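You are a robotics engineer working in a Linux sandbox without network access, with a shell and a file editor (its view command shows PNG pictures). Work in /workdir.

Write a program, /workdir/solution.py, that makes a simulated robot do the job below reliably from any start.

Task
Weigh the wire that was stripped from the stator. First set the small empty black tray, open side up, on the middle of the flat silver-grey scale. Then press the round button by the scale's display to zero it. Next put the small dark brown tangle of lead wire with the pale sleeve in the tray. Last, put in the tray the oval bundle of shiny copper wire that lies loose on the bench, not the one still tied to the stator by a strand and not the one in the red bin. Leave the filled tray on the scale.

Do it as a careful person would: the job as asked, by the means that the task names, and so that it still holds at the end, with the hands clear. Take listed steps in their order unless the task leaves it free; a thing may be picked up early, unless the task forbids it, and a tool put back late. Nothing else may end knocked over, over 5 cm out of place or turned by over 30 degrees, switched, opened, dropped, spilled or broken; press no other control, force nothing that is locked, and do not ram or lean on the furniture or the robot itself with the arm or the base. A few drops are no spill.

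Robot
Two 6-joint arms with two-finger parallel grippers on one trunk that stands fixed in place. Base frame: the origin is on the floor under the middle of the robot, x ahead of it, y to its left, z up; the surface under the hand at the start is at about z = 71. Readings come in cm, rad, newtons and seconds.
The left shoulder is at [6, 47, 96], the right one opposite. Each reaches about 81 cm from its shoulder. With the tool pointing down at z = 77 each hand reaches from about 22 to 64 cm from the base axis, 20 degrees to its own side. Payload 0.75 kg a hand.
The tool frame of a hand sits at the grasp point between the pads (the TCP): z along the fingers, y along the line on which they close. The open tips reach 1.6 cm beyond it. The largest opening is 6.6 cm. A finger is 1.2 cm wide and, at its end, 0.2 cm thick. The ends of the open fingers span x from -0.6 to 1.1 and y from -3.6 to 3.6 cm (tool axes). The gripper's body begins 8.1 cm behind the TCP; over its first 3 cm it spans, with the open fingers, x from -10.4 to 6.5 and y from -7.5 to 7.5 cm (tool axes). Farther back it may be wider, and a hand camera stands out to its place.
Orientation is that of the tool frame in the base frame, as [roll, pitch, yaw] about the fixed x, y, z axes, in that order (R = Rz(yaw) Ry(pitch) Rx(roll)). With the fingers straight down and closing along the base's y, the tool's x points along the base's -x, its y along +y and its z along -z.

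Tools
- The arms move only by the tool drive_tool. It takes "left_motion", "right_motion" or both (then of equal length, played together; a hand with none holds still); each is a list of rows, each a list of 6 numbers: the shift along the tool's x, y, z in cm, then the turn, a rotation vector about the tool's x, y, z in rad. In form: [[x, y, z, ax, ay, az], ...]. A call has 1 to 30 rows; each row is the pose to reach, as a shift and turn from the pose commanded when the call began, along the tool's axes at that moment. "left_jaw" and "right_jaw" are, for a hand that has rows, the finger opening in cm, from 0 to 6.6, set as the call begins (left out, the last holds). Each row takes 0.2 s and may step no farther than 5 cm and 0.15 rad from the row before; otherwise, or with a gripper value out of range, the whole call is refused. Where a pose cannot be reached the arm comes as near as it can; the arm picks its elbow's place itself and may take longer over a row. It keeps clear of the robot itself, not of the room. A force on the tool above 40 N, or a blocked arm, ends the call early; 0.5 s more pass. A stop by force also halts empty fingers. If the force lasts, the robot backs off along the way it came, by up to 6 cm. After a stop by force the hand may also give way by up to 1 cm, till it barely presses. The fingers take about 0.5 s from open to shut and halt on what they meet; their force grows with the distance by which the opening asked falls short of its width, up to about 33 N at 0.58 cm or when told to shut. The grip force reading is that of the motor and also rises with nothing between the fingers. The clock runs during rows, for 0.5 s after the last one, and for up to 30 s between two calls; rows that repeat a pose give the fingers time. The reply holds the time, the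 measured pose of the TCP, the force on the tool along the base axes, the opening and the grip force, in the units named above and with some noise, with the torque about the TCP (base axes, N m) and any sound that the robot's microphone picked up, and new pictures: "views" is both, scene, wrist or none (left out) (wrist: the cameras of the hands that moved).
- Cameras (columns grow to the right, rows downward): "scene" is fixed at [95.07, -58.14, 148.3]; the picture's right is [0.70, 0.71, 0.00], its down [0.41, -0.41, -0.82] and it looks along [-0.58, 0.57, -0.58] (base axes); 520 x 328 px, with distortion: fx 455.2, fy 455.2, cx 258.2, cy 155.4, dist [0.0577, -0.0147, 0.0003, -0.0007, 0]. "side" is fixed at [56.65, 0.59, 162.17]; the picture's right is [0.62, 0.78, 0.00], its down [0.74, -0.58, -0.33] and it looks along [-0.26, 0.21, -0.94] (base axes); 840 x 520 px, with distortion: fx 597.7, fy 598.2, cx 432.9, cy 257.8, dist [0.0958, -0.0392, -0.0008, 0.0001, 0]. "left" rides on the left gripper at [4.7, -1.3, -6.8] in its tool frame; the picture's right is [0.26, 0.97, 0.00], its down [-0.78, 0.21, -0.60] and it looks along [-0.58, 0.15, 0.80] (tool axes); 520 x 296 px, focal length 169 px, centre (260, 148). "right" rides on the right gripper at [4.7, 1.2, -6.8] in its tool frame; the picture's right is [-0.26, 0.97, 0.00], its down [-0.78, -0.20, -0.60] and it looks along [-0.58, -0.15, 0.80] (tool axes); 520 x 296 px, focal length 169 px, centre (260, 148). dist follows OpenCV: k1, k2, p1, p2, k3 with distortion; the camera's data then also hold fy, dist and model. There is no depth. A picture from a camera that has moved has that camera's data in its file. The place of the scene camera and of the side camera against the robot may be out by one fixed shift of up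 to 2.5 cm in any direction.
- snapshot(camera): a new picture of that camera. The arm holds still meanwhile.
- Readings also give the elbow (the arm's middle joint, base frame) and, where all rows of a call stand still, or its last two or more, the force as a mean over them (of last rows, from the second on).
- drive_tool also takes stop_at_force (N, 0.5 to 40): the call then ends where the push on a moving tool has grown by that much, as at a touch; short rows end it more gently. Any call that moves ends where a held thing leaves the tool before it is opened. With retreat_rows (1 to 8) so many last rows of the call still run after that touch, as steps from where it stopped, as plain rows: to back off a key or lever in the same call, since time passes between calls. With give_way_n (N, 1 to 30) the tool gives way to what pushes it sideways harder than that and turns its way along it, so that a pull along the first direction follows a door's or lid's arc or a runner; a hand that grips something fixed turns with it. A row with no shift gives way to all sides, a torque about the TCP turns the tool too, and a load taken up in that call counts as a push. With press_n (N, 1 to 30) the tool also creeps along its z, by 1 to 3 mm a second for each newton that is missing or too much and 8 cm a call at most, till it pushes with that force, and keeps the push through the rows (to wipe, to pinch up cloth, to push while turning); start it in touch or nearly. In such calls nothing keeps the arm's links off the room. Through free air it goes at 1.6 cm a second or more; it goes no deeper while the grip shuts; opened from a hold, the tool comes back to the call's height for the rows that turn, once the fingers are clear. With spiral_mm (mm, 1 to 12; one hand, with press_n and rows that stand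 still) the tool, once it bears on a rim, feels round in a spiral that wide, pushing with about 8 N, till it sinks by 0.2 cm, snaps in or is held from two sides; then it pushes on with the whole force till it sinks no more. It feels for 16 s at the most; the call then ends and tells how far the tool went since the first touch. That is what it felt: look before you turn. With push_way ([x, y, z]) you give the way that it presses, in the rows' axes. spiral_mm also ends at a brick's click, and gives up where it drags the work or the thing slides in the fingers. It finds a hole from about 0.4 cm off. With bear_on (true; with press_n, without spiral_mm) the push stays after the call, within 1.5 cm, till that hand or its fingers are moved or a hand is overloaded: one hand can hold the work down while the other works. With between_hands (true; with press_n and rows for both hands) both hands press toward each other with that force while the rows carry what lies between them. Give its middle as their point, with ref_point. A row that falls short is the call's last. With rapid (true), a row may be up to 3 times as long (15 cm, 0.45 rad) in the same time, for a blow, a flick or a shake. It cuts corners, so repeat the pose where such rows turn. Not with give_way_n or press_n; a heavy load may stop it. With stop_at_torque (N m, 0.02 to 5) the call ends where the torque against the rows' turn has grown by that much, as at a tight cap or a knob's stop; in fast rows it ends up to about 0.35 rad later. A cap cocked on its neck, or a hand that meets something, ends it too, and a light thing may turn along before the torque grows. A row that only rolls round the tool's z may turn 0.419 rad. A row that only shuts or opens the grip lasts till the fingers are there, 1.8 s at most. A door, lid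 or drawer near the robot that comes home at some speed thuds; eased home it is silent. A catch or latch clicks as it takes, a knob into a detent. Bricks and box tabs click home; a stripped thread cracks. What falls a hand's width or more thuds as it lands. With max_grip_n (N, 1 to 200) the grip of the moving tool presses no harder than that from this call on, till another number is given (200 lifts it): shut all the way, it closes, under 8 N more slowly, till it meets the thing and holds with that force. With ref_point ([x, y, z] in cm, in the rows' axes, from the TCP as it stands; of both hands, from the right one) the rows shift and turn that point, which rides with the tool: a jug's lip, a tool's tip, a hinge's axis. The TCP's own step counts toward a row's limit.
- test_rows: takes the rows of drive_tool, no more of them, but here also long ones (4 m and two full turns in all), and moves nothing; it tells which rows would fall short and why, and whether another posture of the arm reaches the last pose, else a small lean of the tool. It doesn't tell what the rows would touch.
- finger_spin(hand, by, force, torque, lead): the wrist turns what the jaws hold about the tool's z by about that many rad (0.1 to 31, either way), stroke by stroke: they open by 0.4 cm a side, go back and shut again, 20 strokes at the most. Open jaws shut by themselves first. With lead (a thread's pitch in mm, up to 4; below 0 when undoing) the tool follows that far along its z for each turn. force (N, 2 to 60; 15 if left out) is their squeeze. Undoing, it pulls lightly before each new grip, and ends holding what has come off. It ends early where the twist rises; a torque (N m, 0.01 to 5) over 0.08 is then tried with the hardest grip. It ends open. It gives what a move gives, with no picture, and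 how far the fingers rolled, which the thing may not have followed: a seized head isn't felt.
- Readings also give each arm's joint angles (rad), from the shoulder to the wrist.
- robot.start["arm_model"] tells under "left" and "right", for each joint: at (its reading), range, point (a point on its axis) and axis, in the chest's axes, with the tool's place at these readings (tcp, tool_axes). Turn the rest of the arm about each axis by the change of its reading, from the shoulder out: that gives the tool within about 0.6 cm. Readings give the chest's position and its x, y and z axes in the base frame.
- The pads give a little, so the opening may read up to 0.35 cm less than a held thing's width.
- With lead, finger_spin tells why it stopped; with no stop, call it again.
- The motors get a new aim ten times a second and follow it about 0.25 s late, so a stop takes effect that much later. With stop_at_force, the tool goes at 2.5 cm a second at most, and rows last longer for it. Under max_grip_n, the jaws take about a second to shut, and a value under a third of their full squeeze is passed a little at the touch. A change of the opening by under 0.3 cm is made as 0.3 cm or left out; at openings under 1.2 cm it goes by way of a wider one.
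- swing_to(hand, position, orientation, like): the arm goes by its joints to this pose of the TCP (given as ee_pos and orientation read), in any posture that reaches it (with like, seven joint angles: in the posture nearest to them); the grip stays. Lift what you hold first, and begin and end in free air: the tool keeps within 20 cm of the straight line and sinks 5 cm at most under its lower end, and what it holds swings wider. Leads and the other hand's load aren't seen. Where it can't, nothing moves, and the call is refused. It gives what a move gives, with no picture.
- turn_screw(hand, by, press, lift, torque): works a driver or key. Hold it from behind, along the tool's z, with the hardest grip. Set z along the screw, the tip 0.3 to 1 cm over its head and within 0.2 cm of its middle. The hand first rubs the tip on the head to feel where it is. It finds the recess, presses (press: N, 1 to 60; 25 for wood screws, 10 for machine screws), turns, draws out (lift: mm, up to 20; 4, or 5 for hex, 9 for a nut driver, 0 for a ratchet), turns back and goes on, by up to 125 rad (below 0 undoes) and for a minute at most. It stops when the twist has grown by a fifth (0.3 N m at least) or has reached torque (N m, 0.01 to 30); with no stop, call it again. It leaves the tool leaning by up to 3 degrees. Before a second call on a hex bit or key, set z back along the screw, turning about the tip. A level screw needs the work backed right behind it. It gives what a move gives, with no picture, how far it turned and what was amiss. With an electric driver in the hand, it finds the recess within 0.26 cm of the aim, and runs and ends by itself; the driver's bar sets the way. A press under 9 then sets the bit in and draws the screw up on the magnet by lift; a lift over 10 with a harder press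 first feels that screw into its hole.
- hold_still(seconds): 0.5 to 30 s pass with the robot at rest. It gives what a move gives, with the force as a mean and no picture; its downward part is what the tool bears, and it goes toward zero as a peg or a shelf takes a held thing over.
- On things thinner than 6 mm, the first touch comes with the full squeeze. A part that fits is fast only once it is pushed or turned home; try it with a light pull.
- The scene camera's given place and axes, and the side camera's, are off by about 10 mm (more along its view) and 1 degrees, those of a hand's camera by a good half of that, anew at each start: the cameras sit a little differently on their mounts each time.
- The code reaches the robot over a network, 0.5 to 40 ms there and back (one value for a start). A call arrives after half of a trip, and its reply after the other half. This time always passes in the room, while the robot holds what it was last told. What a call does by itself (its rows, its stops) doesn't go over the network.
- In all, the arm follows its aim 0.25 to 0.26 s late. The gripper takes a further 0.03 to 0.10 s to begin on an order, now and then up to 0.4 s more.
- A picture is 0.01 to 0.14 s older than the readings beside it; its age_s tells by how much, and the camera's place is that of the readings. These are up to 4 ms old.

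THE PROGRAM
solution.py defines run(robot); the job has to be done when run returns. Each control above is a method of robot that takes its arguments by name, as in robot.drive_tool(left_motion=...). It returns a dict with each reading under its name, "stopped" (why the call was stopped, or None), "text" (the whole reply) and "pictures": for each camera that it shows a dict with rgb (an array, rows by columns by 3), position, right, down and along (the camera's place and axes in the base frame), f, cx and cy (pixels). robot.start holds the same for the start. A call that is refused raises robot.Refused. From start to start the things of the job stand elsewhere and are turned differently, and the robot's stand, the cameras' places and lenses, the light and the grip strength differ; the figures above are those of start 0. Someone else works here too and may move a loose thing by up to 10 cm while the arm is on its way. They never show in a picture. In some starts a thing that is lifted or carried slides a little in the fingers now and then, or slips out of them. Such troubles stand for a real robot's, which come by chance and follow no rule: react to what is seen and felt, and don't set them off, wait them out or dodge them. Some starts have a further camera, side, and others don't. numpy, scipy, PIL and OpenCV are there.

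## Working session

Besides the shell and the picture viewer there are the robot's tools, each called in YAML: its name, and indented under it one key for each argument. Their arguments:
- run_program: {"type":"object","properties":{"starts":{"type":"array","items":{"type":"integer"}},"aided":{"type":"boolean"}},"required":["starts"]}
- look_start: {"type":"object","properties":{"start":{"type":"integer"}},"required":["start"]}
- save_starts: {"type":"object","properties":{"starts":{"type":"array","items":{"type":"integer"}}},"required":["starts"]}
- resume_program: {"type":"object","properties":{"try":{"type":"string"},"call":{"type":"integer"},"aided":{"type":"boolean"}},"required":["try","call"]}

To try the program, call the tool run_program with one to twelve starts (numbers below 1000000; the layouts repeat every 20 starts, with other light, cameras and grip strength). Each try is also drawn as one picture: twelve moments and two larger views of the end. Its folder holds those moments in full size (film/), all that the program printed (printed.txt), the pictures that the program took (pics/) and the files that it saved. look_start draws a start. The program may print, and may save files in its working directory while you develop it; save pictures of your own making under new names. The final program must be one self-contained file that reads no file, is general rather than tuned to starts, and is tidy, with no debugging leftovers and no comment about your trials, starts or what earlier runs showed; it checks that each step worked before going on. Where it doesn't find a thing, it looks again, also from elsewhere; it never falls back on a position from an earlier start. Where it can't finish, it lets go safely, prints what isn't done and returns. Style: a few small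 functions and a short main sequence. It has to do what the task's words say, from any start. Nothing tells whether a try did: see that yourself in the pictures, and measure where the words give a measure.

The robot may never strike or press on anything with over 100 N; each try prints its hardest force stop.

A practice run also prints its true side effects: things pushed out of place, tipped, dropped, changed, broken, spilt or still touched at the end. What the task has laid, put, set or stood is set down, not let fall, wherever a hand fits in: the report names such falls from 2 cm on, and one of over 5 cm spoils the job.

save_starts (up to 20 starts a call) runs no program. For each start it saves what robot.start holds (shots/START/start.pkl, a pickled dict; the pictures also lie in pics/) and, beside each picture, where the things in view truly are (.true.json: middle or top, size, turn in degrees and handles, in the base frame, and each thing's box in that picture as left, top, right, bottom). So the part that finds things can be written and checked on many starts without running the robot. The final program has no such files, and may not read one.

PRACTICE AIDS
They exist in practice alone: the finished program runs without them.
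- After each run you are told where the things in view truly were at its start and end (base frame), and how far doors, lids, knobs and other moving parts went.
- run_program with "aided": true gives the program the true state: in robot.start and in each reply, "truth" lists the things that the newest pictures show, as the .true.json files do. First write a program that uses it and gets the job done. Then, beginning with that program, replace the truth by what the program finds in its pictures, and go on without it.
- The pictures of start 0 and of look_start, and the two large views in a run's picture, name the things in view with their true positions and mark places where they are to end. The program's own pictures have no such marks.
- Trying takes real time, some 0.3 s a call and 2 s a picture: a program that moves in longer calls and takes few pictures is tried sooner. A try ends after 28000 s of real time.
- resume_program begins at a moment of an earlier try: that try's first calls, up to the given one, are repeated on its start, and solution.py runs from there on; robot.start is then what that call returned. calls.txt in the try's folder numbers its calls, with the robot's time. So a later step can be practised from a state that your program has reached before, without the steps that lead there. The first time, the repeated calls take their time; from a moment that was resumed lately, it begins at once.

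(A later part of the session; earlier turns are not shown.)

```bash
cd /workdir; cat dev/mk.sh; wc -l dev/p*.py; cat dev/p1_vision.py
```

```text
#!/bin/bash
cd /workdir
if [ "$1" = final ]; then cat dev/p1_vision.py dev/p2_motion.py dev/p3_task.py > solution.py
else cat dev/p1_vision.py dev/p2_motion.py dev/p3_task.py dev/wrap.py > solution.py; fi
python -c "import solution" && wc -l solution.py
  311 dev/p1_before.py
  315 dev/p1_vision.py
  181 dev/p2_motion.py
  438 dev/p3_task.py
   21 dev/pe.py
    6 dev/pick.py
 1272 total
"""Weigh the stripped wire: tray onto the scale, zero it, then the lead tangle and the copper bundle into the tray.

Lengths are cm and angles rad. A pose is (x, y, z, yaw), with z at the thing's foot. All places are kept in one
frame that is fixed to the scale; every camera and both hands are calibrated against the scale's outline.
"""
import collections
import contextlib
import copy
import itertools

import cv2
import numpy as np
from scipy import ndimage
from scipy.optimize import least_squares
from scipy.spatial import ConvexHull
from scipy.spatial.transform import Rotation

BENCH = 71.0
DECK = BENCH + 1.8
UP = np.array([0.0, 0.0, 1.0])
PAN = np.array([1.8, 0.0, 0.0])  # middle of the weighing area; the scale's x points away from its display
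DISPLAY = np.array([-8.6, 0.0, 0.0])
BUTTON = np.array([-8.6, -5.5, 0.25])
TRAY = np.array([7.5, 6.5, 3.0])  # half length, half width, height
WALL = 0.38
ZONE = np.array([43.0, 12.0, BENCH]), np.array([20.0, 48.0])  # middle and half size of the bench within reach

# Mixes of log red, green and blue.
GREY = np.array([1, 1, 1], np.float32) / 3
CREAM = np.array([-1, 2, -1], np.float32)
RED = np.array([1, -1, 0], np.float32)
WARM = np.array([1, 0, -1], np.float32)
YELLOW = np.array([-0.5, 1.5, -1], np.float32)
CELL = 0.15  # of the plans in which wire is looked for


# ---------------------------------------------------------------- geometry

def turn(vector):
    return cv2.Rodrigues(np.array(vector, float))[0]


def turn_between(start, end):
    return Rotation.from_matrix(end @ start.T).as_rotvec()


def placed(points, pose):
    """Carry points from a thing's own frame to where the thing stands."""
    return np.asarray(points) @ turn(UP * pose[3]).T + pose[:3]


def apart(a, b):
    return np.hypot(a[0] - b[0], a[1] - b[1])


def lattice(*axes):
    return np.array(list(itertools.product(*axes)), float)


def outline(half_x, half_y, radius, step, middle=(0, 0, 0)):
    """Points and outward normals round a level rectangle with rounded corners."""
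    x, y = half_x - radius, half_y - radius
    spots = [(s * x, t, s, 0) for s in (1, -1) for t in np.arange(step / 2 - y, y, step)]
    spots += [(t, s * y, 0, s) for s in (1, -1) for t in np.arange(step / 2 - x, x, step)]
    for angle in (np.arange(12) + 0.5) * np.pi / 6 if radius else ():
        c, s = np.cos(angle), np.sin(angle)
        spots.append((np.sign(c) * x, np.sign(s) * y, c, s))
    core, normals = (np.pad(part, ((0, 0), (0, 1))) for part in np.hsplit(np.array(spots), 2))
    return core + radius * normals + middle, normals


# ---------------------------------------------------------------- pictures

class View:
    """A picture in log colours, with its camera. Hidden pixels are NaN."""

    def __init__(self, picture):
        self.eye = np.array(picture["position"], float)
        self.axes = np.array([picture[key] for key in ("right", "down", "along")], float)
        self.focal = np.array([picture["f"], picture.get("fy", picture["f"])])
        self.centre = np.array([picture["cx"], picture["cy"]])
        self.dist = picture.get("dist", np.zeros(5))
        self.colour = np.log(picture["rgb"].astype(np.float32) + 10)

    def moved(self, rotation, old, new):
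        """The same picture, its camera turned about the point `old`, which is then shifted to `new`."""
        view = copy.copy(self)
        view.eye, view.axes = rotation @ (self.eye - old) + new, self.axes @ rotation.T
        return view

    def nudged(self, change, pivot):
        """The same for a shift and a turn about the pivot, given as six numbers."""
        return self.moved(turn(change[3:]), pivot, pivot + change[:3])

    def pixels(self, points):
        local = (points - self.eye) @ self.axes.T
        flat = local[..., :2] / np.maximum(local[..., 2:], 0.1)
        square = np.minimum((flat ** 2).sum(-1, keepdims=True), 2)
        return flat * (1 + self.dist[0] * square + self.dist[1] * square ** 2) * self.focal + self.centre

    def read(self, pixels):
        return cv2.remap(self.colour, pixels.astype(np.float32), None, cv2.INTER_LINEAR, borderValue=(np.nan,) * 3)

    def without(self, points):
        """The same picture with the convex thing that has these corners hidden."""
        view = copy.copy(self)
        corners = cv2.convexHull(self.pixels(points).astype(np.int32))
        view.colour = cv2.fillConvexPoly(self.colour.copy(), corners, (np.nan,) * 3)
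        return view

    def plan(self, middle, reach, cell):
        """The level plane round a point as seen from straight above, and the place of each of its cells."""
        x, y = (np.arange(-count, count + 1) * cell for count in np.rint(np.ones(2) * reach / cell))
        grid = np.stack(np.broadcast_arrays(middle[0] + x[:, None], middle[1] + y, middle[2]), -1)
        return self.read(self.pixels(grid)), grid


def blurred(image, cells):
    return cv2.GaussianBlur(image.astype(np.float32), (0, 0), cells)


def shaped(image, operation, across):
    """A morphological operation on a plan, with a disc that is so many cm across."""
    disc = cv2.getStructuringElement(cv2.MORPH_ELLIPSE, (int(across / CELL) | 1,) * 2)
    return cv2.morphologyEx(image.astype(np.float32), operation, disc)


def search(view, tests, middle, reach, degrees, cell=0.4):
    """The pose that best passes the tests, and its score from -1 to 1.

    A test is (points, others, mix): in that mix of colours, each point is to be higher than its partner.
    """
    size, margin = 2 * np.rint(np.ones(2) * reach / cell).astype(int) + 1, round(15 / cell)
    layers = [[view.plan(middle + UP * side[0, 2], reach + margin * cell, cell)[0] @ mix for side in sides]
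              for *sides, mix in tests]
    best = (None, -np.inf)
    for yaw in np.radians(degrees):
        total = np.zeros(size, np.float32)
        for (*sides, _), (first, second) in zip(tests, layers):
            high, low = (np.rint((side @ turn(UP * yaw).T)[:, :2] / cell).astype(int) + margin for side in sides)
            for (i, j), (k, m) in zip(high, low):
                step = first[i:i + size[0], j:j + size[1]] - second[k:k + size[0], m:m + size[1]]
                total += np.clip(cv2.patchNaNs(step, 0), -1, 1)
        total /= sum(len(test[0]) for test in tests)
        if total.max() > best[1]:
            shift = (np.array(np.unravel_index(total.argmax(), total.shape)) - size // 2) * cell
            best = (np.array([*(middle[:2] + shift), middle[2], yaw]), total.max())
    return best


def snap(view, edges, pivot, spread, reaches=(6, 4, 2, 2)):
    """Shift and turn the camera about the pivot till a model's edges lie on those of the picture.

    edges is (points, tangents, mixes): in its mix of colours, each edge is lower to the right of its tangent.
    Returns the shift and turn, and the share of the edges that fit.
    """
    points, tangents, mixes = edges
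    change, spread = np.zeros(6), np.array(spread)

    def seen(change, points=points):
        return view.nudged(change, pivot).pixels(points)

    for reach in reaches:
        start = seen(change)
        across = (seen(change, points + 0.01 * tangents) - start) @ [[0, 1], [-1, 0]]
        across /= np.linalg.norm(across, axis=1, keepdims=True) + 1e-9
        steps = np.arange(-reach - 1, reach + 1.1, 0.25)
        profile = (view.read(start[:, None] + steps[:, None] * across[:, None]) * mixes[:, None]).sum(axis=2)
        drop, steps = np.nan_to_num(profile[:, :-8] - profile[:, 8:]), steps[4:-4]
        peak = np.argmax(drop * (1 - 0.4 * (steps / reach) ** 2), axis=1)
        visible = np.isfinite(profile).all(axis=1)
        weight = np.clip(drop[np.arange(len(peak)), peak] / 0.1, 0, 1) * visible * (abs(steps[peak]) < reach)

        def misses(change):
            return ((seen(change) - start) * across).sum(axis=1) - steps[peak]

        change = least_squares(lambda c: np.r_[weight * misses(c) / (0.15 * reach + 0.2), c / spread],
                               change, loss="cauchy", x_scale=spread).x
    return change, np.sum((abs(misses(change)) < 1) & (weight > 0.3)) / max(visible.sum(), 0.3 * len(points))


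# ---------------------------------------------------------------- finding things

def scale_edges(scale):
    """Outline, display and button. The far end is told from the wood by its hue, since lamps glare on it."""
    parts = outline(11, 8.5, 2, 0.7), outline(1.2, 3.1, 0, 0.4, DISPLAY), outline(0.9, 0.9, 0.9, 1, BUTTON - 0.1 * UP)
    points, normals = (np.vstack(part) for part in zip(*parts))
    mixes = np.select([points[:, :1] > 10, points[:, 2:] > 0], [-WARM, -GREY], GREY)
    return placed(points, scale), np.cross(UP, normals) @ turn(UP * scale[3]).T, mixes


def find_scale(view, middle, reach, degrees=range(0, 360, 5)):
    """A bright plate with a greenish display and a dark button."""
    rim, out = outline(11, 8.5, 2, 1.5)
    rim, out = rim[rim[:, 0] < 9], out[rim[:, 0] < 9]
    panel, beside = outline(1.2, 3.1, 0, 1.2, DISPLAY)
    knob, around = outline(0.9, 0.9, 0.9, 1, BUTTON)
    tests = [(rim - 0.8 * out, rim + 0.8 * out, GREY * 8), (panel - 0.5 * beside, panel + 0.7 * beside, CREAM * 15),
             (knob + 0.7 * around, knob - 0.4 * around, GREY * 5)]
    scale, score = search(view, tests, middle, reach, degrees)
    change, share = snap(view, scale_edges(scale), scale[:3], [1, 1, 1.5, 0.03, 0.03, 0.1], (8, 6, 4, 2, 2))
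    return scale - [change[0], change[1], 0, change[5]] if score > 0.5 and share > 0.7 else None


def aligned(view, scale, spread):
    """The view with its camera moved so that the scale, which it shows nearly in place, lies where it should."""
    change, share = snap(view, scale_edges(scale), view.eye, spread, (8, 6, 4, 2, 2))
    return view.nudged(change, view.eye) if share > 0.8 else None


def registered(view, scale, spread):
    """The same for a camera that may be some centimetres and degrees off."""
    seen = find_scale(view, scale[:3], 8, np.degrees(scale[3]) + np.arange(-12, 13, 3))
    if seen is None:
        return None
    return aligned(view.moved(turn(UP * (scale[3] - seen[3])), seen[:3], scale[:3]), scale, spread)


def tray_edges(tray, eye):
    """The top edge of each wall's dark face: the inner or the outer one, whichever is turned to the camera."""
    points, normals = outline(TRAY[0], TRAY[1], 1.2, 0.5, UP * TRAY[2])
    points, normals = placed(points, tray), normals @ turn(UP * tray[3]).T
    outer = ((eye - points) * normals).sum(axis=1, keepdims=True) > 0
    return points - WALL * normals * ~outer, np.cross(UP, normals), np.where(outer, GREY, -GREY)


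def find_tray(view, middle, reach):
    """Four walls that are darker than both the floor within and the ground without."""
    wall, out = outline(TRAY[0] - 0.35, TRAY[1] - 0.35, 1, 1.5, UP * 1.5)
    tests = [(wall + 2.4 * out, wall, GREY * 2), (wall - 2.4 * out, wall, GREY * 2)]
    tray, score = search(view, tests, middle, reach, range(0, 180, 4))
    edges, rim = tray_edges(tray, view.eye), tray[:3] + UP * TRAY[2]
    fits = [snap(view, edges, rim, [1, 1, 0.6, 0.03, 0.03, 0.1], (first, 6, 4, 2, 2)) for first in (6, 12, 20)]
    change, share = max(fits, key=lambda fit: fit[1] - 0.04 * abs(fit[0][2]))
    return tray - [change[0], change[1], 0, change[5]] if score > 0.35 and share > 0.82 else None


def find_stator(view, middle, reach):
    """An upright ring whose two cream winding frames stand out from its steel core and from the bench."""
    tests, hub = [], 8 * UP
    for x, z in (1.6, 7.3), (5.0, 6.7), (7.5, 4.5), (8.2, 1.5), (8.2, -1.5), (7.5, -4.5), (5.0, -6.7), (1.6, -7.3):
        frame = lattice((-x, x), (-3.8, 3.8), [z])
        tests.append((hub + frame, hub + frame * [1.35, 1, 1.35], YELLOW * 8 + GREY * 2))
        tests += [(hub + frame, hub + frame * [1.1, share, 1.1], YELLOW * 12) for share in (0.1, 0.45) if z > 0]
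    view = copy.copy(view)
    view.colour = blurred(view.colour, 1)
    stator, score = search(view, tests, middle, reach, range(0, 180, 6), cell=0.6)
    return stator if score > 0.38 else None


def oval(points, eye, half_height):
    """Pose, length and width of the lying oval thing whose outline covers these points of its middle plane."""
    middle = points.mean(axis=0)
    share = half_height / (eye - middle)[2]
    slant = share * (eye - middle)[:2]  # a slanting view stretches the outline and shifts it away
    squares, axes = np.linalg.eigh(4 * np.cov(points[:, :2].T, bias=True) - np.outer(slant, slant))
    width, length = 2 * np.sqrt(np.maximum(squares * (1 - share ** 2), 0))
    return np.array([*(middle + np.r_[share * slant, -half_height]), np.arctan2(*axes[::-1, 1])]), length, width


def balanced_plan(view, middle, reach):
    """A plan with the colour of the dark bench mat taken out, its grid, and where it is hidden."""
    plan, grid = view.plan(middle, reach, CELL)
    hidden = np.isnan(plan[..., 0])
    seen = plan[~hidden]
    mat = np.median(seen[seen @ GREY <= np.quantile(seen @ GREY, 0.6)], axis=0) if len(seen) else 0
    return np.nan_to_num(plan - mat), grid, hidden


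def copper(plan):
    dull, glaring = (plan @ RED > 0.25) & (plan @ WARM > 0.45), (plan @ RED > 0.15) & (plan @ GREY > 0.3)
    return shaped(shaped((dull | glaring) & (plan @ CREAM < -0.1), cv2.MORPH_CLOSE, 1.2), cv2.MORPH_OPEN, 2) > 0


def find_bundle(view, middle, reach):
    """The loose bundle is a copper oval of 10 by 5 cm; the ball that hangs on the stator is a third smaller."""
    plan, grid, hidden = balanced_plan(view, middle + 2.3 * UP, reach + 6)
    labels, count = ndimage.label(copper(plan))
    cut = set(labels[ndimage.binary_dilation(hidden, border_value=1)])
    ovals = [oval(grid[labels == k], view.eye, 2.3) for k in range(1, count + 1) if k not in cut]
    return next((pose for pose, length, width in ovals if 9.1 < length < 13 and 45 < length * width < 80), None)


def wire_and_sleeve(plan):
    """How much each cell looks like the tangle's dark maroon wire, and whether it is of a short pale sleeve."""
    grey, cream = blurred(plan @ GREY, 0.12 / CELL), blurred(plan @ CREAM, 0.25 / CELL)
    ground = cv2.resize(ndimage.median_filter(cream[::5, ::5], 11), cream.shape[::-1])
    maroon, dark = np.minimum(ground, 0.03) - cream, shaped(grey, cv2.MORPH_BLACKHAT, 4)
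    wire = np.clip(np.min([maroon / 0.1, dark / 0.45, (0.6 - blurred(plan @ WARM, 0.2 / CELL)) / 0.2], axis=0), 0, 1)
    labels, _ = ndimage.label(shaped(shaped(grey, cv2.MORPH_TOPHAT, 2) > 0.3, cv2.MORPH_OPEN, 0.6))
    area, tint = (np.bincount(labels.ravel(), weights)[labels] * CELL ** 2 for weights in (None, cream.ravel()))
    return wire, (labels > 0) & (0.8 < area) & (area < 5.2) & (tint > -0.01 * area) & (maroon < 0.03)


def find_tangle(view, middle, reach):
    """The tangle is a small patch of wire together with the sleeve that it touches, if that isn't underneath."""
    plan, grid, hidden = balanced_plan(view, middle + 1.3 * UP, reach + 4)
    free = shaped(copper(plan) | hidden, cv2.MORPH_DILATE, 1.3) == 0
    wire, sleeve = (part * free for part in wire_and_sleeve(plan))
    likeness = blurred(wire, 0.6 / CELL) * (0.5 + 0.5 * shaped(blurred(sleeve, 0.4 / CELL), cv2.MORPH_DILATE, 5))
    seed = np.unravel_index(likeness.argmax(), likeness.shape)
    near = np.linalg.norm(grid - grid[seed], axis=2) < 3.8
    labels, _ = ndimage.label(shaped(near & ((wire > 0.4) | sleeve), cv2.MORPH_CLOSE, 0.9))
    if likeness[seed] < 0.38 or not labels[seed]:
        return None
    pose, length, width = oval(grid[labels == labels[seed]], view.eye, 1.3)
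    return pose if 2.8 < length < 7.5 and 1.4 < width < 5 else None


def shows_zero(view, scale):
    """Whether the display's text is as short as "0 g"; the tray's weight takes twice the width."""
    display, _ = view.moved(turn(-UP * scale[3]), scale[:3], np.zeros(3)).plan(DISPLAY, np.array([0.8, 2.8]), 0.05)
    ink = (display @ GREY).min(axis=0)
    columns = np.flatnonzero(ink < (ink.min() + np.median(display @ GREY)) / 2)
    return columns.size > 0 and 2.1 < 0.05 * np.ptp(columns) < 2.95
```

```bash
cd /workdir; cat dev/p2_motion.py
```

```text
# ---------------------------------------------------------------- the arms

OPEN = 6.6
TIP = np.array([0.42, 0.0, 1.52])  # middle of the fingers' ends, in the tool frame
JOINTS = [0, 1, 3, 4, 5, 6]
FRICTION = np.radians([0.1, 0.95, 0.35, 0.15, 0.15, 0.1])  # how far each joint trails its aim


class Failed(Exception):
    """A step didn't work."""


def pointing(yaw, pitch=0.0, roll=0.0):
    """Tool axes: fingers down and camera toward yaw, rolled about that line, then pitched forward."""
    return turn(UP * yaw) @ np.diag([-1.0, 1.0, -1.0]) @ turn([roll, 0, 0]) @ turn([0, -pitch, 0])


def camera_mount(view):
    """How far a hand's camera sits off its given place, from where it sees the ends of the open fingers, or None."""
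    corners = np.array([[1.44, 4.41, -1], [0.9, 3.4, 1.52], [0.9, 3.27, 1.52],
                        [-0.05, 3.27, 1.52], [-1.76, 3.7, -3.5]])
    pieces = [(a + share * (b - a), b - a, -side * GREY) for side in (1, -1)
              for a, b in corners[[[0, 1], [2, 3], [3, 4]]] * [1, side, 1] for share in np.linspace(0.15, 0.85, 12)]
    edges, spread = [np.array(part) for part in zip(*pieces)], [0.6, 0.6, 0.6, 0.008, 0.008, 0.008]
    fits = [snap(view, edges, view.eye, spread, (first, 12, 6, 3, 2)) for first in (12, 20, 30)]
    change, share = max(fits, key=lambda fit: fit[1])
    return change if share > 0.85 else None


def finger_shapes(gap):
    """Points round each finger, in the tool frame."""
    sections = [(-0.05, 0.9, 0.15, 1.52), (-0.9, 1.45, 1.2, -1), (-1.8, 2.0, 3.3, -3.5), (-2.6, 2.4, 4.3, -6)]
    shape = np.array([(x, gap / 2 + y, z) for *xs, thick, z in sections for x in xs for y in (0, thick)])
    return shape, shape * [1, -1, 1]


BODY = np.vstack([lattice((-3.5, 0, 3.5), np.linspace(-7.5, 7.5, 7), (-8, -11, -14)),  # slide of the fingers
                  lattice((-7, -10.4), (-3.3, 0, 3.3), (-8, -11, -14)),  # plate
                  lattice([6.5], (-3, 0, 3), (-6, -9, -12)),  # camera
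                  lattice((-3.5, 3.5), (-3.5, 3.5), (-17, -20, -23))])  # wrist


class Hand:
    """One arm. Its poses are (position, rotation) pairs in the scale's frame."""

    def __init__(self, robot, side):
        self.robot, self.side, self.reply = robot, side, robot.start
        model, chest = robot.start["arm_model"][side], np.array(robot.start["chest position"])
        self.zero, self.limits, points, self.axes = (np.array(model[key])[JOINTS]
                                                     for key in ("at", "range", "point", "axis"))
        self.points, self.tcp, self.tool = points + chest, model["tcp"] + chest, np.transpose(model["tool_axes"])
        self.shoulder = self.points[1]
        self.limits += [0.08, -0.08]
        self.limits[[2, 4], 0] = 0.3  # elbow and wrist stay bent
        self.shift, self.twist = np.zeros(3), np.eye(3)  # from the pose that is read to the true one
        self.mount = None  # from the camera's given place on the hand to the true one, once that is known
        self.joints, self.lag = self.reading("joint angles")[JOINTS], np.zeros(6)  # what it was last aimed at
        self.view(robot.start["pictures"][side])

    def reading(self, name):
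        return np.array(self.reply[f"{self.side}_{name}"])

    def read_pose(self):
        return self.reading("ee_pos"), Rotation.from_euler("xyz", self.reading("orientation")).as_matrix()

    def pose(self):
        position, rotation = self.read_pose()
        return position + self.shift, self.twist @ rotation

    def effort(self, goal):
        """A cost for going and turning to a pose."""
        position, rotation = self.pose()
        return apart(position, goal[0]) / 50 + np.linalg.norm(turn_between(rotation, goal[1])) / 4

    def strain(self, pose):
        """A cost for stretching the arm: its friction then reads as a force large enough to stop it."""
        wrist = pose[0] - self.shift - 20 * self.twist.T @ pose[1][:, 2]
        return max(np.linalg.norm(wrist - self.shoulder) - 58, 0) ** 2

    def forward(self, joints):
        """Position, rotation and Jacobian of the tool at these joint angles, as they would be read."""
        rotation, offset, axes, points = np.eye(3), np.zeros(3), [], []
        for axis, point, angle in zip(self.axes, self.points, joints - self.zero):
            axes.append(rotation @ axis)
            points.append(rotation @ point + offset)
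            rotation = rotation @ turn(axis * angle)
            offset = points[-1] - rotation @ point
        position = rotation @ self.tcp + offset
        return position, rotation @ self.tool, np.hstack([np.cross(axes, position - points), axes]).T

    def solve(self, pose, joints=None):
        """Joint angles for a pose, and whether they reach it."""
        position, rotation = pose[0] - self.shift, self.twist.T @ pose[1]
        if joints is None:
            joints = np.array([0, 0, 1.6, 0, 1.5, 0.0])
            joints[0] = self.axes[0, 2] * np.arctan2(*(position - self.shoulder)[1::-1])
            joints[5] = np.sign(self.axes[5, 2]) * turn_between(self.forward(joints)[1], rotation)[2]
        for _ in range(25):
            here, axes, jacobian = self.forward(joints)
            error = np.r_[(position - here) / 30, turn_between(axes, rotation)]
            if abs(error).max() < 1e-4:
                return joints, True
            jacobian[:3] /= 30
            step = np.linalg.solve(jacobian.T @ jacobian + 1e-4 * np.eye(6), jacobian.T @ error)
            joints = np.clip(joints + step / max(1, abs(step).max() / 0.4), *self.limits.T)
        return joints, False

    def line(self, goal, bow=(0, 0, 0), pace=4.5):
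        """Poses on the way to the goal, easing in and out and swerving by bow. The wrist turns where it has room."""
        position, rotation, jacobian = self.forward(self.joints)
        position, rotation = position + self.shift, self.twist @ rotation
        yaw = jacobian[5] @ (self.solve(goal)[0] - self.joints)
        tilt = turn_between(turn(UP * yaw) @ rotation, goal[1])
        length = np.linalg.norm(goal[0] - position) + 2 * np.linalg.norm(bow)
        count = int(1.6 * max(length / pace, np.linalg.norm(tilt + UP * yaw) / 0.13)) + 1
        return [(position + t * (goal[0] - position) + (1 - (2 * t - 1) ** 4) * np.array(bow),
                 turn(t * tilt) @ turn(UP * yaw * t) @ rotation)
                for t in 0.5 - 0.5 * np.cos(np.pi * np.arange(1, count + 1) / count)]

    def drive(self, rows, **options):
        try:
            self.reply = self.robot.drive_tool(**{f"{self.side}_motion": np.array(rows).tolist()}, **options)
            trouble = self.reply["stopped"]
        except self.robot.Refused as refusal:
            trouble = str(refusal)
        if trouble:
            self.joints, self.lag = self.reading("joint angles")[JOINTS], np.zeros(6)
            raise Failed(trouble)

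    def follow(self, poses, touching=False):
        """Drive through the poses, aiming each joint ahead by what its friction holds it back."""
        for first in range(0, len(poses), 29):
            origin, axes, _ = self.forward(self.joints + self.lag)
            rows = [np.zeros(6)]
            for pose in poses[first:first + 29]:
                before, self.joints = self.joints, self.solve(pose, self.joints)[0]
                change = self.joints - before
                self.lag = np.where(abs(change) > 6e-4, FRICTION * np.sign(change), self.lag)
                position, rotation, _ = self.forward(self.joints + self.lag)
                step = np.r_[(position - origin) @ axes, turn_between(axes, rotation) @ axes] - rows[-1]
                rows.append(rows[-1] + step / max(1, np.linalg.norm(step[:3]) / 4.9, np.linalg.norm(step[3:]) / 0.148))
            self.drive(rows[1:] + rows[-1:])
        if not touching:  # in free air, the next move makes up for what this one missed
            self.joints = self.reading("joint angles")[JOINTS]

    def move(self, goal, within=1.0):
        """Go straight to a pose in free air, and correct a miss."""
        for _ in range(3):
            if np.linalg.norm(goal[0] - self.pose()[0]) > within:
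                self.follow(self.line(goal, pace=2))

    def touch(self, goal):
        """Go gently to a pose at which the hand may bear on something."""
        self.follow(self.line(goal, pace=1), touching=True)

    def grip(self, gap):
        self.drive(np.zeros((5, 6)), **{f"{self.side}_jaw": float(min(gap, OPEN))})

    def view(self, picture):
        """The hand's picture in the tool frame."""
        position, rotation = self.read_pose()
        view = View(picture).moved(rotation.T, position, np.zeros(3))
        if self.mount is None:
            self.mount = camera_mount(view)
        return view if self.mount is None else view.nudged(self.mount, view.eye)

    def look(self):
        """A new picture in the scale's frame, without the fingers."""
        view = self.view(self.robot.snapshot(camera=self.side)["pictures"][self.side])
        for finger in finger_shapes(self.reading("finger_gap")):
            view = view.without(np.vstack([finger + shift for shift in 0.25 * np.vstack([np.eye(3), -np.eye(3)])]))
        position, rotation = self.pose()
        return view.moved(rotation, np.zeros(3), position)

    def calibrate(self, view, true_view):
        """Correct the hand's pose by as much as its camera was off."""
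        rotation, position = true_view.axes.T @ view.axes, self.pose()[0]
        self.shift = self.shift + rotation @ (position - view.eye) + true_view.eye - position
        self.twist = rotation @ self.twist
```

```bash
cd /workdir; cat dev/p3_task.py
```

```text
# ---------------------------------------------------------------- planning

def box(half_x, half_y, height, middle=(0, 0, 0)):
    return lattice((-half_x, half_x), (-half_y, half_y), (0, height)) + middle


def ovoid(half_x, half_y, height):
    ring = np.array([(half_x * np.cos(a), half_y * np.sin(a), 0) for a in np.arange(12) * np.pi / 6])
    return np.vstack([0.5 * ring, ring + UP * height / 2, 0.5 * ring + UP * height])


SHAPES = {  # each thing's convex parts, and the room to leave round them
    "bench": ([box(200, 200, -9)], 0.2),
    "plinth": ([box(18, 62, 13)], 3.0),
    "scale": ([box(11, 8.5, -1.8)], 1.0),
    "tray": ([box(WALL / 2, TRAY[1], TRAY[2], (side * (TRAY[0] - WALL / 2), 0, 0)) for side in (1, -1)]
             + [box(TRAY[0], WALL / 2, TRAY[2], (0, side * (TRAY[1] - WALL / 2), 0)) for side in (1, -1)], 1.2),
    "stator": ([np.vstack([box(9.1, 3.8, 8, 4 * UP), box(5.3, 5.6, 16.1)])], 3.0),
    "tangle": ([ovoid(2.4, 1.2, 2.3)], 1.2),
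    "bundle": ([ovoid(5.05, 2.5, 4.6)], 1.2)}
FIND = {"scale": find_scale, "stator": find_stator, "tray": find_tray, "tangle": find_tangle, "bundle": find_bundle}

# How a thing is taken: its width in the grip, the opening before, the height of the fingertips over its foot, where
# the hand looks from (in its own axes, from the foot's middle) and how high over the scale the thing is carried.
Hold = collections.namedtuple("Hold", "width opening tips hover lift")
HOLDS = {"tray": Hold(WALL, 3.6, 0.9, (3, 0, -20), 2.2),
         "tangle": Hold(2.4, 5.0, 0.3, (0, 0, -11), 5.1),
         "bundle": Hold(5.0, OPEN, 0.7, (2, 0, -13), 5.1)}


def offset(pose, step):
    """A tool pose shifted along its own axes."""
    return pose[0] + pose[1] @ step, pose[1]


def raised(pose, height):
    return pose[0] + UP * height, pose[1]


def along_with(pose, old, new):
    """Where a tool pose goes when the thing that it holds goes from old to new."""
    rotation = turn(UP * (new[3] - old[3]))
    return rotation @ (pose[0] - old[:3]) + new[:3], rotation @ pose[1]


def within(points, pose, half_size):
    return np.all(abs((points - pose[:3]) @ turn(UP * pose[3]))[..., :2] < half_size[:2])


def turned(angle, period=np.pi):
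    """The angle's distance from the nearest multiple of the period."""
    return (angle + period / 2) % period - period / 2


def body(name, pose):
    return placed(np.vstack(SHAPES[name][0]), pose)


def cargo(name, thing, pick):
    """Points round a thing, in the frame of the tool that takes it."""
    return (body(name, thing) - pick[0]) @ pick[1]


def hand_shape(gap, held=()):
    return np.vstack([BODY, *finger_shapes(gap), *held])


def grips(name, thing):
    """Ways to take a thing, as (cost, tool pose): the tray by the middle of a wall, wire across its length."""
    if name == "tray":
        ways = [(spot, yaw + flip, 0, 0) for flip in (0, np.pi) for side in (1, -1) for spot, yaw in
                (((0, side * (TRAY[1] - WALL / 2), 2), 0), ((side * (TRAY[0] - WALL / 2), 0, 2), np.pi / 2))]
    else:
        ways = [((0, 0, HOLDS[name].width / 2), flip, askew, roll)
                for flip, askew, roll in lattice((0, np.pi), (-0.3, 0, 0.3), (-0.4, -0.2, 0, 0.2, 0.4))]
    for (spot, yaw, askew, roll), pitch in itertools.product(ways, (-0.25, 0, 0.25, 0.5, 0.75)):
        rotation, middle = pointing(thing[3] + yaw + askew, pitch, roll), placed(spot, thing)
        lowest = 0.2 + abs(rotation[2, :2]) @ [0.5, HOLDS[name].opening / 2 - 0.5]
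        tip = middle + rotation[:, 2] * (thing[2] + max(HOLDS[name].tips, lowest) - middle[2]) / rotation[2, 2]
        yield (pitch / 0.5) ** 2 + (roll / 0.25) ** 2 + (askew / 0.25) ** 2, (tip - rotation @ TIP, rotation)


def spots(name, things):
    """Places to set a thing down, as (cost, pose). The tangle goes to a corner, so that the bundle fits beside it."""
    if name == "tray":
        pan = placed(PAN, things["scale"])
        return [(0.3 * (k % 2 == 0), np.array([*pan, things["scale"][3] + k * np.pi / 2])) for k in range(4)]
    places = lattice((-3.6, 3.6), (-2.8, 2.8)) if name == "tangle" else lattice((-2, -1, 0, 1, 2), (-1.3, 0, 1.3))
    return [(0, np.array([*placed((x, y, WALL), things["tray"]), things["tray"][3] + k * np.pi / 4]))
            for x, y in places for k in range(8)]


class Bench:
    """The hands, the fixed cameras and what is known of the things."""

    def __init__(self, robot):
        self.robot, self.hands = robot, [Hand(robot, side) for side in ("left", "right")]
        pictures = robot.start["pictures"]
        self.cameras = {camera: View(pictures[camera]) for camera in ("scene", "side") if camera in pictures}
        self.things = {"bench": np.array([0, 0, BENCH, 0]), "plinth": np.array([0, 0, BENCH, 0])}

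    def ranked(self, options, shape, ignore=None, extra=0.0):
        """The options (cost, hand, poses) within reach, best first. It costs to bring the shape near things."""
        solids = [(ConvexHull(placed(part, pose)).equations, SHAPES[name][1] + extra)
                  for name, pose in self.things.items() if name != ignore for part in SHAPES[name][0]]
        costed = []
        for cost, hand, poses in options:
            points = np.vstack([shape @ rotation.T + position for position, rotation in poses])
            for planes, room in solids:
                clear = (points @ planes[:, :3].T + planes[:, 3]).max(axis=1).min()
                cost += 2 * max(room - clear, 0) ** 2 + 20 * max(-clear, 0)
            costed.append((cost + max(map(hand.strain, poses)), hand, poses))
        for cost, hand, poses in sorted(costed, key=lambda option: option[0]):
            if all(hand.solve(pose)[1] for pose in poses):
                yield cost, hand, poses

    def best(self, options, shape, hands=None):
        """The hand and the poses of the best option (cost, poses), or None."""
        options = [(cost + hand.effort(poses[0]), hand, poses)
                   for cost, poses in options for hand in hands or self.hands]
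        return next((option[1:] for option in self.ranked(options, shape)), None)

    def plan(self, name, thing):
        """The hand, the grip and the pose for letting go that suit each other best, or None."""
        hold, least, best = HOLDS[name], np.inf, None
        picks = [(cost + hand.effort(pick), hand, [pick, offset(pick, (0, 0, -8))])
                 for cost, pick in grips(name, thing) for hand in self.hands]
        for cost, hand, (pick, _) in itertools.islice(self.ranked(picks, hand_shape(hold.opening), name), 60):
            if cost >= least:
                break
            places = [(cost + extra, along_with(pick, thing, spot)) for extra, spot in spots(name, self.things)]
            places = [(total, hand, [place, raised(place, 5)]) for total, place in places]
            shape = hand_shape(hold.width + 1.2, () if name == "tray" else cargo(name, thing, pick))
            for total, _, (place, _) in itertools.islice(self.ranked(places, shape, name), 1):
                if total < least:
                    least, best = total, (hand, pick, place)
        return best

    def travel(self, hand, goal, held=(), room=0.4):
        """Go to a pose by the lowest way that is clear. After one stop by force, go on with more room."""
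        sideways = np.cross(UP, goal[0] - hand.pose()[0])
        sideways /= np.linalg.norm(sideways) + 1e-6
        bows = [side * sideways + up * UP for side in (0, -5, 5, -10, 10) for up in (0, 2, 5, 9, 14, 20)]
        options = [(np.linalg.norm(bow * [0.15, 0.15, 0.4]), hand, hand.line(goal, bow)) for bow in bows]
        ways = self.ranked(options, hand_shape(hand.reading("finger_gap"), held), extra=room)
        try:
            hand.follow(next(ways, options[0])[2])
        except Failed as trouble:
            if room > 1 or "force" not in str(trouble):
                raise
            self.travel(hand, goal, held, room + 1)

    def park(self, *hands):
        for hand in hands:
            home = np.array([hand.shoulder[0] + 27, 0.95 * hand.shoulder[1], BENCH + 31]) + hand.shift
            if np.linalg.norm(hand.pose()[0] - home) > 4:
                self.travel(hand, (home, pointing(0)))

    def look_from(self, hand, pose):
        """Bring a hand to a pose, with the other one out of its way, and take a picture."""
        self.park(*(other for other in self.hands if other is not hand))
        self.travel(hand, pose)
        if hand.reading("finger_gap") < OPEN - 0.5:
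            hand.grip(OPEN)
        return hand.look()

    def look_at(self, point, hands=None, step=(7, 0, -23), yaws=np.arange(12) * np.pi / 6):
        """A hand's picture of a point from a step off it, as upright as may be, or None if that is out of reach."""
        options = [(4 * pitch, [offset((point[:3], pointing(yaw, pitch)), step)])
                   for yaw, pitch in lattice(yaws, (0, 0.25, 0.5))]
        best = self.best(options, hand_shape(OPEN), hands)
        return best and self.look_from(best[0], *best[1])

    def picture(self, camera):
        """A fixed camera's picture, with the hands out of the way."""
        self.park(*self.hands)
        view = View(self.robot.snapshot(camera=camera)["pictures"][camera])
        view.eye, view.axes = self.cameras[camera].eye, self.cameras[camera].axes
        return view

    def support(self, name, place):
        """The height of what a thing at this place lies on. The scale's own pose is that of its deck."""
        if name in ("tangle", "bundle") and "tray" in self.things and within(place[:3], self.things["tray"], TRAY):
            return self.things["tray"][2] + WALL
        return DECK if name == "scale" or within(place[:3], self.things["scale"], (11, 8.5)) else BENCH

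    def find(self, name, view, middle, reach):
        """The pose of a thing that a picture shows within reach of the middle, or None."""
        if view is None:
            return None
        near = np.max(reach) < 15
        for other in ["stator"] if near else ["stator", "tray"]:  # their dark nooks look like the tangle
            if name == "tangle" and other in self.things:
                view = view.without(body(other, self.things[other]))
        height = self.support(name, middle) if near or name == "scale" else BENCH
        pose = FIND[name](view, np.array([*middle[:2], height]), reach)
        if pose is not None and self.support(name, pose) != height:
            pose = FIND[name](view, np.array([*pose[:2], self.support(name, pose)]), 6)
        return pose

    def sightings(self, name):
        """Where a thing may be: as it was last seen, as the fixed cameras see it now, then as the hands do."""
        last = self.things.get(name)
        if last is not None:
            yield last
        middles = sorted(lattice((33, 49), range(-30, 60, 20), [BENCH]),
                         key=lambda middle: apart(middle, ZONE[0] if last is None else last))
        for pose in itertools.chain((self.find(name, self.picture(camera), *ZONE) for camera in self.cameras),
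                                    (self.find(name, self.look_at(middle), middle, 18) for middle in middles)):
            if pose is not None:
                yield pose
        raise Failed(f"the {name} wasn't found")


# ---------------------------------------------------------------- the job

def calibrate(bench, hand):
    """Learn how a hand truly stands from pictures of the scale, one from afar and one from close by."""
    scale = bench.things["scale"]
    for shift in (0, 0, 0), (-3, -4, 1), (-3, 4, 1), (3, 0, 2):
        for distance in 23, 13:
            view = bench.look_at(scale[:3] + shift, [hand], (7, 0, -distance))
            true_view = view and registered(view, scale, [2, 2, 2, 0.06, 0.06, 0.05])
            if true_view is None or hand.mount is None:
                break
            hand.calibrate(view, true_view)
        else:
            return
    raise Failed(f"the {hand.side} hand's camera couldn't be calibrated")


def survey(bench):
    """Find the scale, calibrate the hands and the fixed cameras against it, and find the other things."""
    bench.things.pop("scale", None)
    scale = bench.things["scale"] = next(bench.sightings("scale"))
    for hand in bench.hands[::-1]:
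        calibrate(bench, hand)
    bench.things["plinth"][:2] = bench.hands[0].shift[:2]
    for camera in bench.cameras:
        view = bench.picture(camera)
        view = bench.cameras[camera] = registered(view, scale, [2, 2, 2, 0.015, 0.015, 0.05]) or view
        for name in FIND:
            pose = None if name in bench.things else bench.find(name, view, *ZONE)
            if pose is not None:
                bench.things[name] = pose
    for pose in bench.sightings("stator"):
        pose = bench.find("stator", bench.look_at(pose[:3] + 12 * UP), pose, 10)
        if pose is not None:
            bench.things["stator"] = pose
            return


def close_look(bench, hand, name, pick):
    """Find a thing with the hand that is to take it: from close by and turned like its grip, or else from afar."""
    expected, yaw = bench.things[name], np.arctan2(-pick[1][0, 1], pick[1][1, 1])
    pose = bench.find(name, bench.look_at(expected, [hand], HOLDS[name].hover, [yaw]), expected, 10)
    return bench.find(name, bench.look_at(expected, [hand]), expected, 10) if pose is None else pose


def approach(bench, name):
    """Hover over a thing till it is seen where it was expected. Returns the plan for it."""
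    for expected in bench.sightings(name):
        for _ in range(4):
            plan = bench.plan(name, expected)
            if plan is None:
                break
            hand, pick, place = plan
            bench.things[name] = expected
            pose = close_look(bench, hand, name, pick)
            if pose is None:
                break
            pose[3] = expected[3] + turned(pose[3] - expected[3])
            bench.things[name] = pose
            if apart(pose, expected) < 2 and abs(pose[3] - expected[3]) < 0.4:
                return hand, along_with(pick, expected, pose), place
            expected = pose


def holds(hand, name):
    return 0.3 * HOLDS[name].width < hand.reading("finger_gap") < HOLDS[name].width + 1.5


def set_down(bench, hand, pose, height, held):
    above = raised(pose, height - pose[0][2])
    bench.travel(hand, above, held)
    hand.move(above, within=0.3)
    hand.touch(raised(pose, -0.1))


def let_go(bench, hand, name, thing, pick):
    """Note where the thing that was taken with this grip should be now, open the fingers a little and rise."""
    position, rotation = hand.pose()
    rotation = rotation @ pick[1].T
    place, yaw = rotation @ (thing[:3] - pick[0]) + position, np.arctan2(rotation[1, 0], rotation[0, 0])
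    bench.things[name] = np.array([*place[:2], bench.support(name, place), thing[3] + yaw])
    hand.grip(max(hand.reading("finger_gap") + 1.2, 2))
    hand.move(raised(hand.pose(), 7), within=2)


def take(hand, name, pick):
    """Go down round a thing and shut the fingers on it. Returns how much higher than planned they hold it."""
    hand.touch(pick)
    short = hand.pose()[0][2] - pick[0][2]
    if short > 1.3:
        raise Failed(f"the fingers met something on their way round the {name}")
    hand.touch(raised(pick, short + 0.3))  # fingertips that bear on the bench would jam as they shut
    hand.grip(0)
    if not holds(hand, name):
        raise Failed(f"the grip missed the {name}")
    return hand.pose()[0][2] - pick[0][2]


def carry(bench, name, hand, pick, place):
    """Take a thing and set it down at its place. If that is hindered, it goes back to where it lay."""
    thing, above = bench.things[name], offset(pick, (0, 0, -5))
    hand.grip(HOLDS[name].opening)
    bench.travel(hand, above)
    hand.move(above, within=0.4)
    try:
        rise = take(hand, name, pick)
        pick, place = raised(pick, rise), raised(place, rise)
        held, height = cargo(name, thing, pick), pick[0][2] - thing[2] + DECK + HOLDS[name].lift
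        del bench.things[name]
        hand.move(raised(pick, height - pick[0][2]))
        set_down(bench, hand, place, height, held)
    except Failed:
        if name not in bench.things and holds(hand, name):
            set_down(bench, hand, pick, height, held)
        raise
    finally:
        let_go(bench, hand, name, thing, pick)


def inspect(bench):
    """Look at the scale from above and note where the things on it are. Returns the names of those seen."""
    pan = placed(PAN, bench.things["scale"])
    view = bench.look_at(pan)
    scale = bench.find("scale", view, pan, 12)
    if scale is not None and apart(scale, bench.things["scale"]) > 2.5:
        bench.things["scale"] = scale
    seen = []
    for name in HOLDS:
        pose = bench.find(name, view, pan, 10 if name == "tray" else 6)
        if pose is not None and name in bench.things and apart(pose, bench.things[name]) < 5:
            bench.things[name] = pose
            seen.append(name)
    if "tray" not in seen:
        approach(bench, "tray")
    return seen + ["tray"]


def in_place(things, name, slack=0.0):
    """Whether the tray stands square on the middle of the scale, or the wire lies inside the tray."""
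    if name == "tray":
        return (apart(things["tray"], placed(PAN, things["scale"])) < 1.5 + slack
                and abs(turned(things["tray"][3] - things["scale"][3], np.pi / 2)) < 0.2 + 0.2 * slack)
    return within(0.8 * body(name, things[name]) + 0.2 * things[name][:3], things["tray"], TRAY + slack)


def put(bench, name):
    """Bring a thing to its place, and see that it is there."""
    plan = approach(bench, name)
    if not in_place(bench.things, name):
        carry(bench, name, *plan)
        if name not in inspect(bench) or not in_place(bench.things, name):
            raise Failed(f"the {name} isn't seen at its place")


def keep(bench, *names):
    """Put back whichever of these things has been seen to leave its place."""
    for name in names:
        if not in_place(bench.things, name, slack=0.8):
            put(bench, name)


def view_display(bench, hand, pose):
    """Look closely at the scale's front. Returns whether it shows zero, and how far off its button is seen."""
    scale = bench.things["scale"]
    view = bench.look_from(hand, pose).without(placed(box(*TRAY) * [1.04, 1.04, 1.1], bench.things["tray"]))
    true_view = aligned(view, scale, [0.7, 0.7, 0.7, 0.02, 0.02, 0.02])
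    if true_view is None:
        inspect(bench)
        raise Failed("the scale's button isn't seen")
    button = placed(BUTTON, scale)
    return shows_zero(true_view, scale), view.eye + (button - true_view.eye) @ true_view.axes.T @ view.axes - button


def tare(bench):
    """Press the scale's button with the shut fingers till the display shows zero."""
    keep(bench, "tray")
    scale = bench.things["scale"]
    options = []
    for yaw, pitch in lattice(np.arange(-3, 4) * 0.3, (0, 0.25, 0.5)):
        press = offset((placed(BUTTON, scale), pointing(scale[3] + yaw, pitch)), -TIP)
        options.append(((pitch / 0.25) ** 2 + yaw ** 2, [press, offset(press, (0, 0, -8))]))
    best = bench.best(options, hand_shape(0))
    if best is None:
        raise Failed("the scale's button is out of reach")
    hand, ((position, rotation), above) = best
    _, miss = view_display(bench, hand, above)
    for depth in 0.9, 1.3:
        press = position + miss, rotation
        hand.grip(0)
        hand.move(raised(press, 2), within=0.25)
        with contextlib.suppress(Failed):  # a stop by force may be a press too: the display tells
            hand.touch(raised(press, -depth))
        hand.move(raised(press, 3))
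        zero, miss = view_display(bench, hand, above)
        if zero:
            return
    raise Failed("the display doesn't show zero")


def persist(what, step, *arguments):
    """Try a step up to five times. Returns whether it worked."""
    for _ in range(5):
        try:
            step(*arguments)
            return True
        except Failed as trouble:
            print(f"Trouble with '{what}': {trouble}")
    return False


def run(robot):
    bench = Bench(robot)
    steps = [("find the scale and the stator", survey, bench),
             ("set the tray on the scale", put, bench, "tray"),
             ("zero the scale", tare, bench),
             ("put the tangle in the tray", put, bench, "tangle"),
             ("put the bundle in the tray", put, bench, "bundle"),
             ("leave the filled tray on the scale", keep, bench, *HOLDS)]
    while steps and persist(*steps[0]):
        del steps[0]
    persist("clear the hands", bench.park, *bench.hands)
    print("Not done: " + "; ".join(step[0] for step in steps) if steps else "Done.")
```

save_starts:
  starts: [1000,1001,1002,1003,1004,1005,1006,1007,1008,1009,1010,1011,1012,1013,1014,1015,1016,1017,1018,1019]

```text
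shots/1000: start.pkl, pics/000_scene.true.json, pics/000_right.true.json, pics/000_left.true.json, pics/000_side.true.json
shots/1001: start.pkl, pics/000_scene.true.json, pics/000_right.true.json, pics/000_left.true.json, pics/000_side.true.json
shots/1002: start.pkl, pics/000_scene.true.json, pics/000_right.true.json, pics/000_left.true.json, pics/000_side.true.json
shots/1003: start.pkl, pics/000_scene.true.json, pics/000_right.true.json, pics/000_left.true.json, pics/000_side.true.json
shots/1004: start.pkl, pics/000_scene.true.json, pics/000_right.true.json, pics/000_left.true.json, pics/000_side.true.json
shots/1005: start.pkl, pics/000_scene.true.json, pics/000_right.true.json, pics/000_left.true.json, pics/000_side.true.json
shots/1006: start.pkl, pics/000_scene.true.json, pics/000_right.true.json, pics/000_left.true.json, pics/000_side.true.json
shots/1007: start.pkl, pics/000_scene.true.json, pics/000_right.true.json, pics/000_left.true.json, pics/000_side.true.json
shots/1008: start.pkl, pics/000_scene.true.json, pics/000_right.true.json, pics/000_left.true.json, pics/000_side.true.json
shots/1009: start.pkl, pics/000_scene.true.json, pics/000_right.true.json, pics/000_left.true.json, pics/000_side.true.json
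shots/1010: start.pkl, pics/000_scene.true.json, pics/000_right.true.json, pics/000_left.true.json, pics/000_side.true.json
shots/1011: start.pkl, pics/000_scene.true.json, pics/000_right.true.json, pics/000_left.true.json, pics/000_side.true.json
shots/1012: start.pkl, pics/000_scene.true.json, pics/000_right.true.json, pics/000_left.true.json, pics/000_side.true.json
shots/1013: start.pkl, pics/000_scene.true.json, pics/000_right.true.json, pics/000_left.true.json, pics/000_side.true.json
shots/1014: start.pkl, pics/000_scene.true.json, pics/000_right.true.json, pics/000_left.true.json, pics/000_side.true.json
shots/1015: start.pkl, pics/000_scene.true.json, pics/000_right.true.json, pics/000_left.true.json, pics/000_side.true.json
shots/1016: start.pkl, pics/000_scene.true.json, pics/000_right.true.json, pics/000_left.true.json, pics/000_side.true.json
shots/1017: start.pkl, pics/000_scene.true.json, pics/000_right.true.json, pics/000_left.true.json, pics/000_side.true.json
shots/1018: start.pkl, pics/000_scene.true.json, pics/000_right.true.json, pics/000_left.true.json, pics/000_side.true.json
shots/1019: start.pkl, pics/000_scene.true.json, pics/000_right.true.json, pics/000_left.true.json, pics/000_side.true.json
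```

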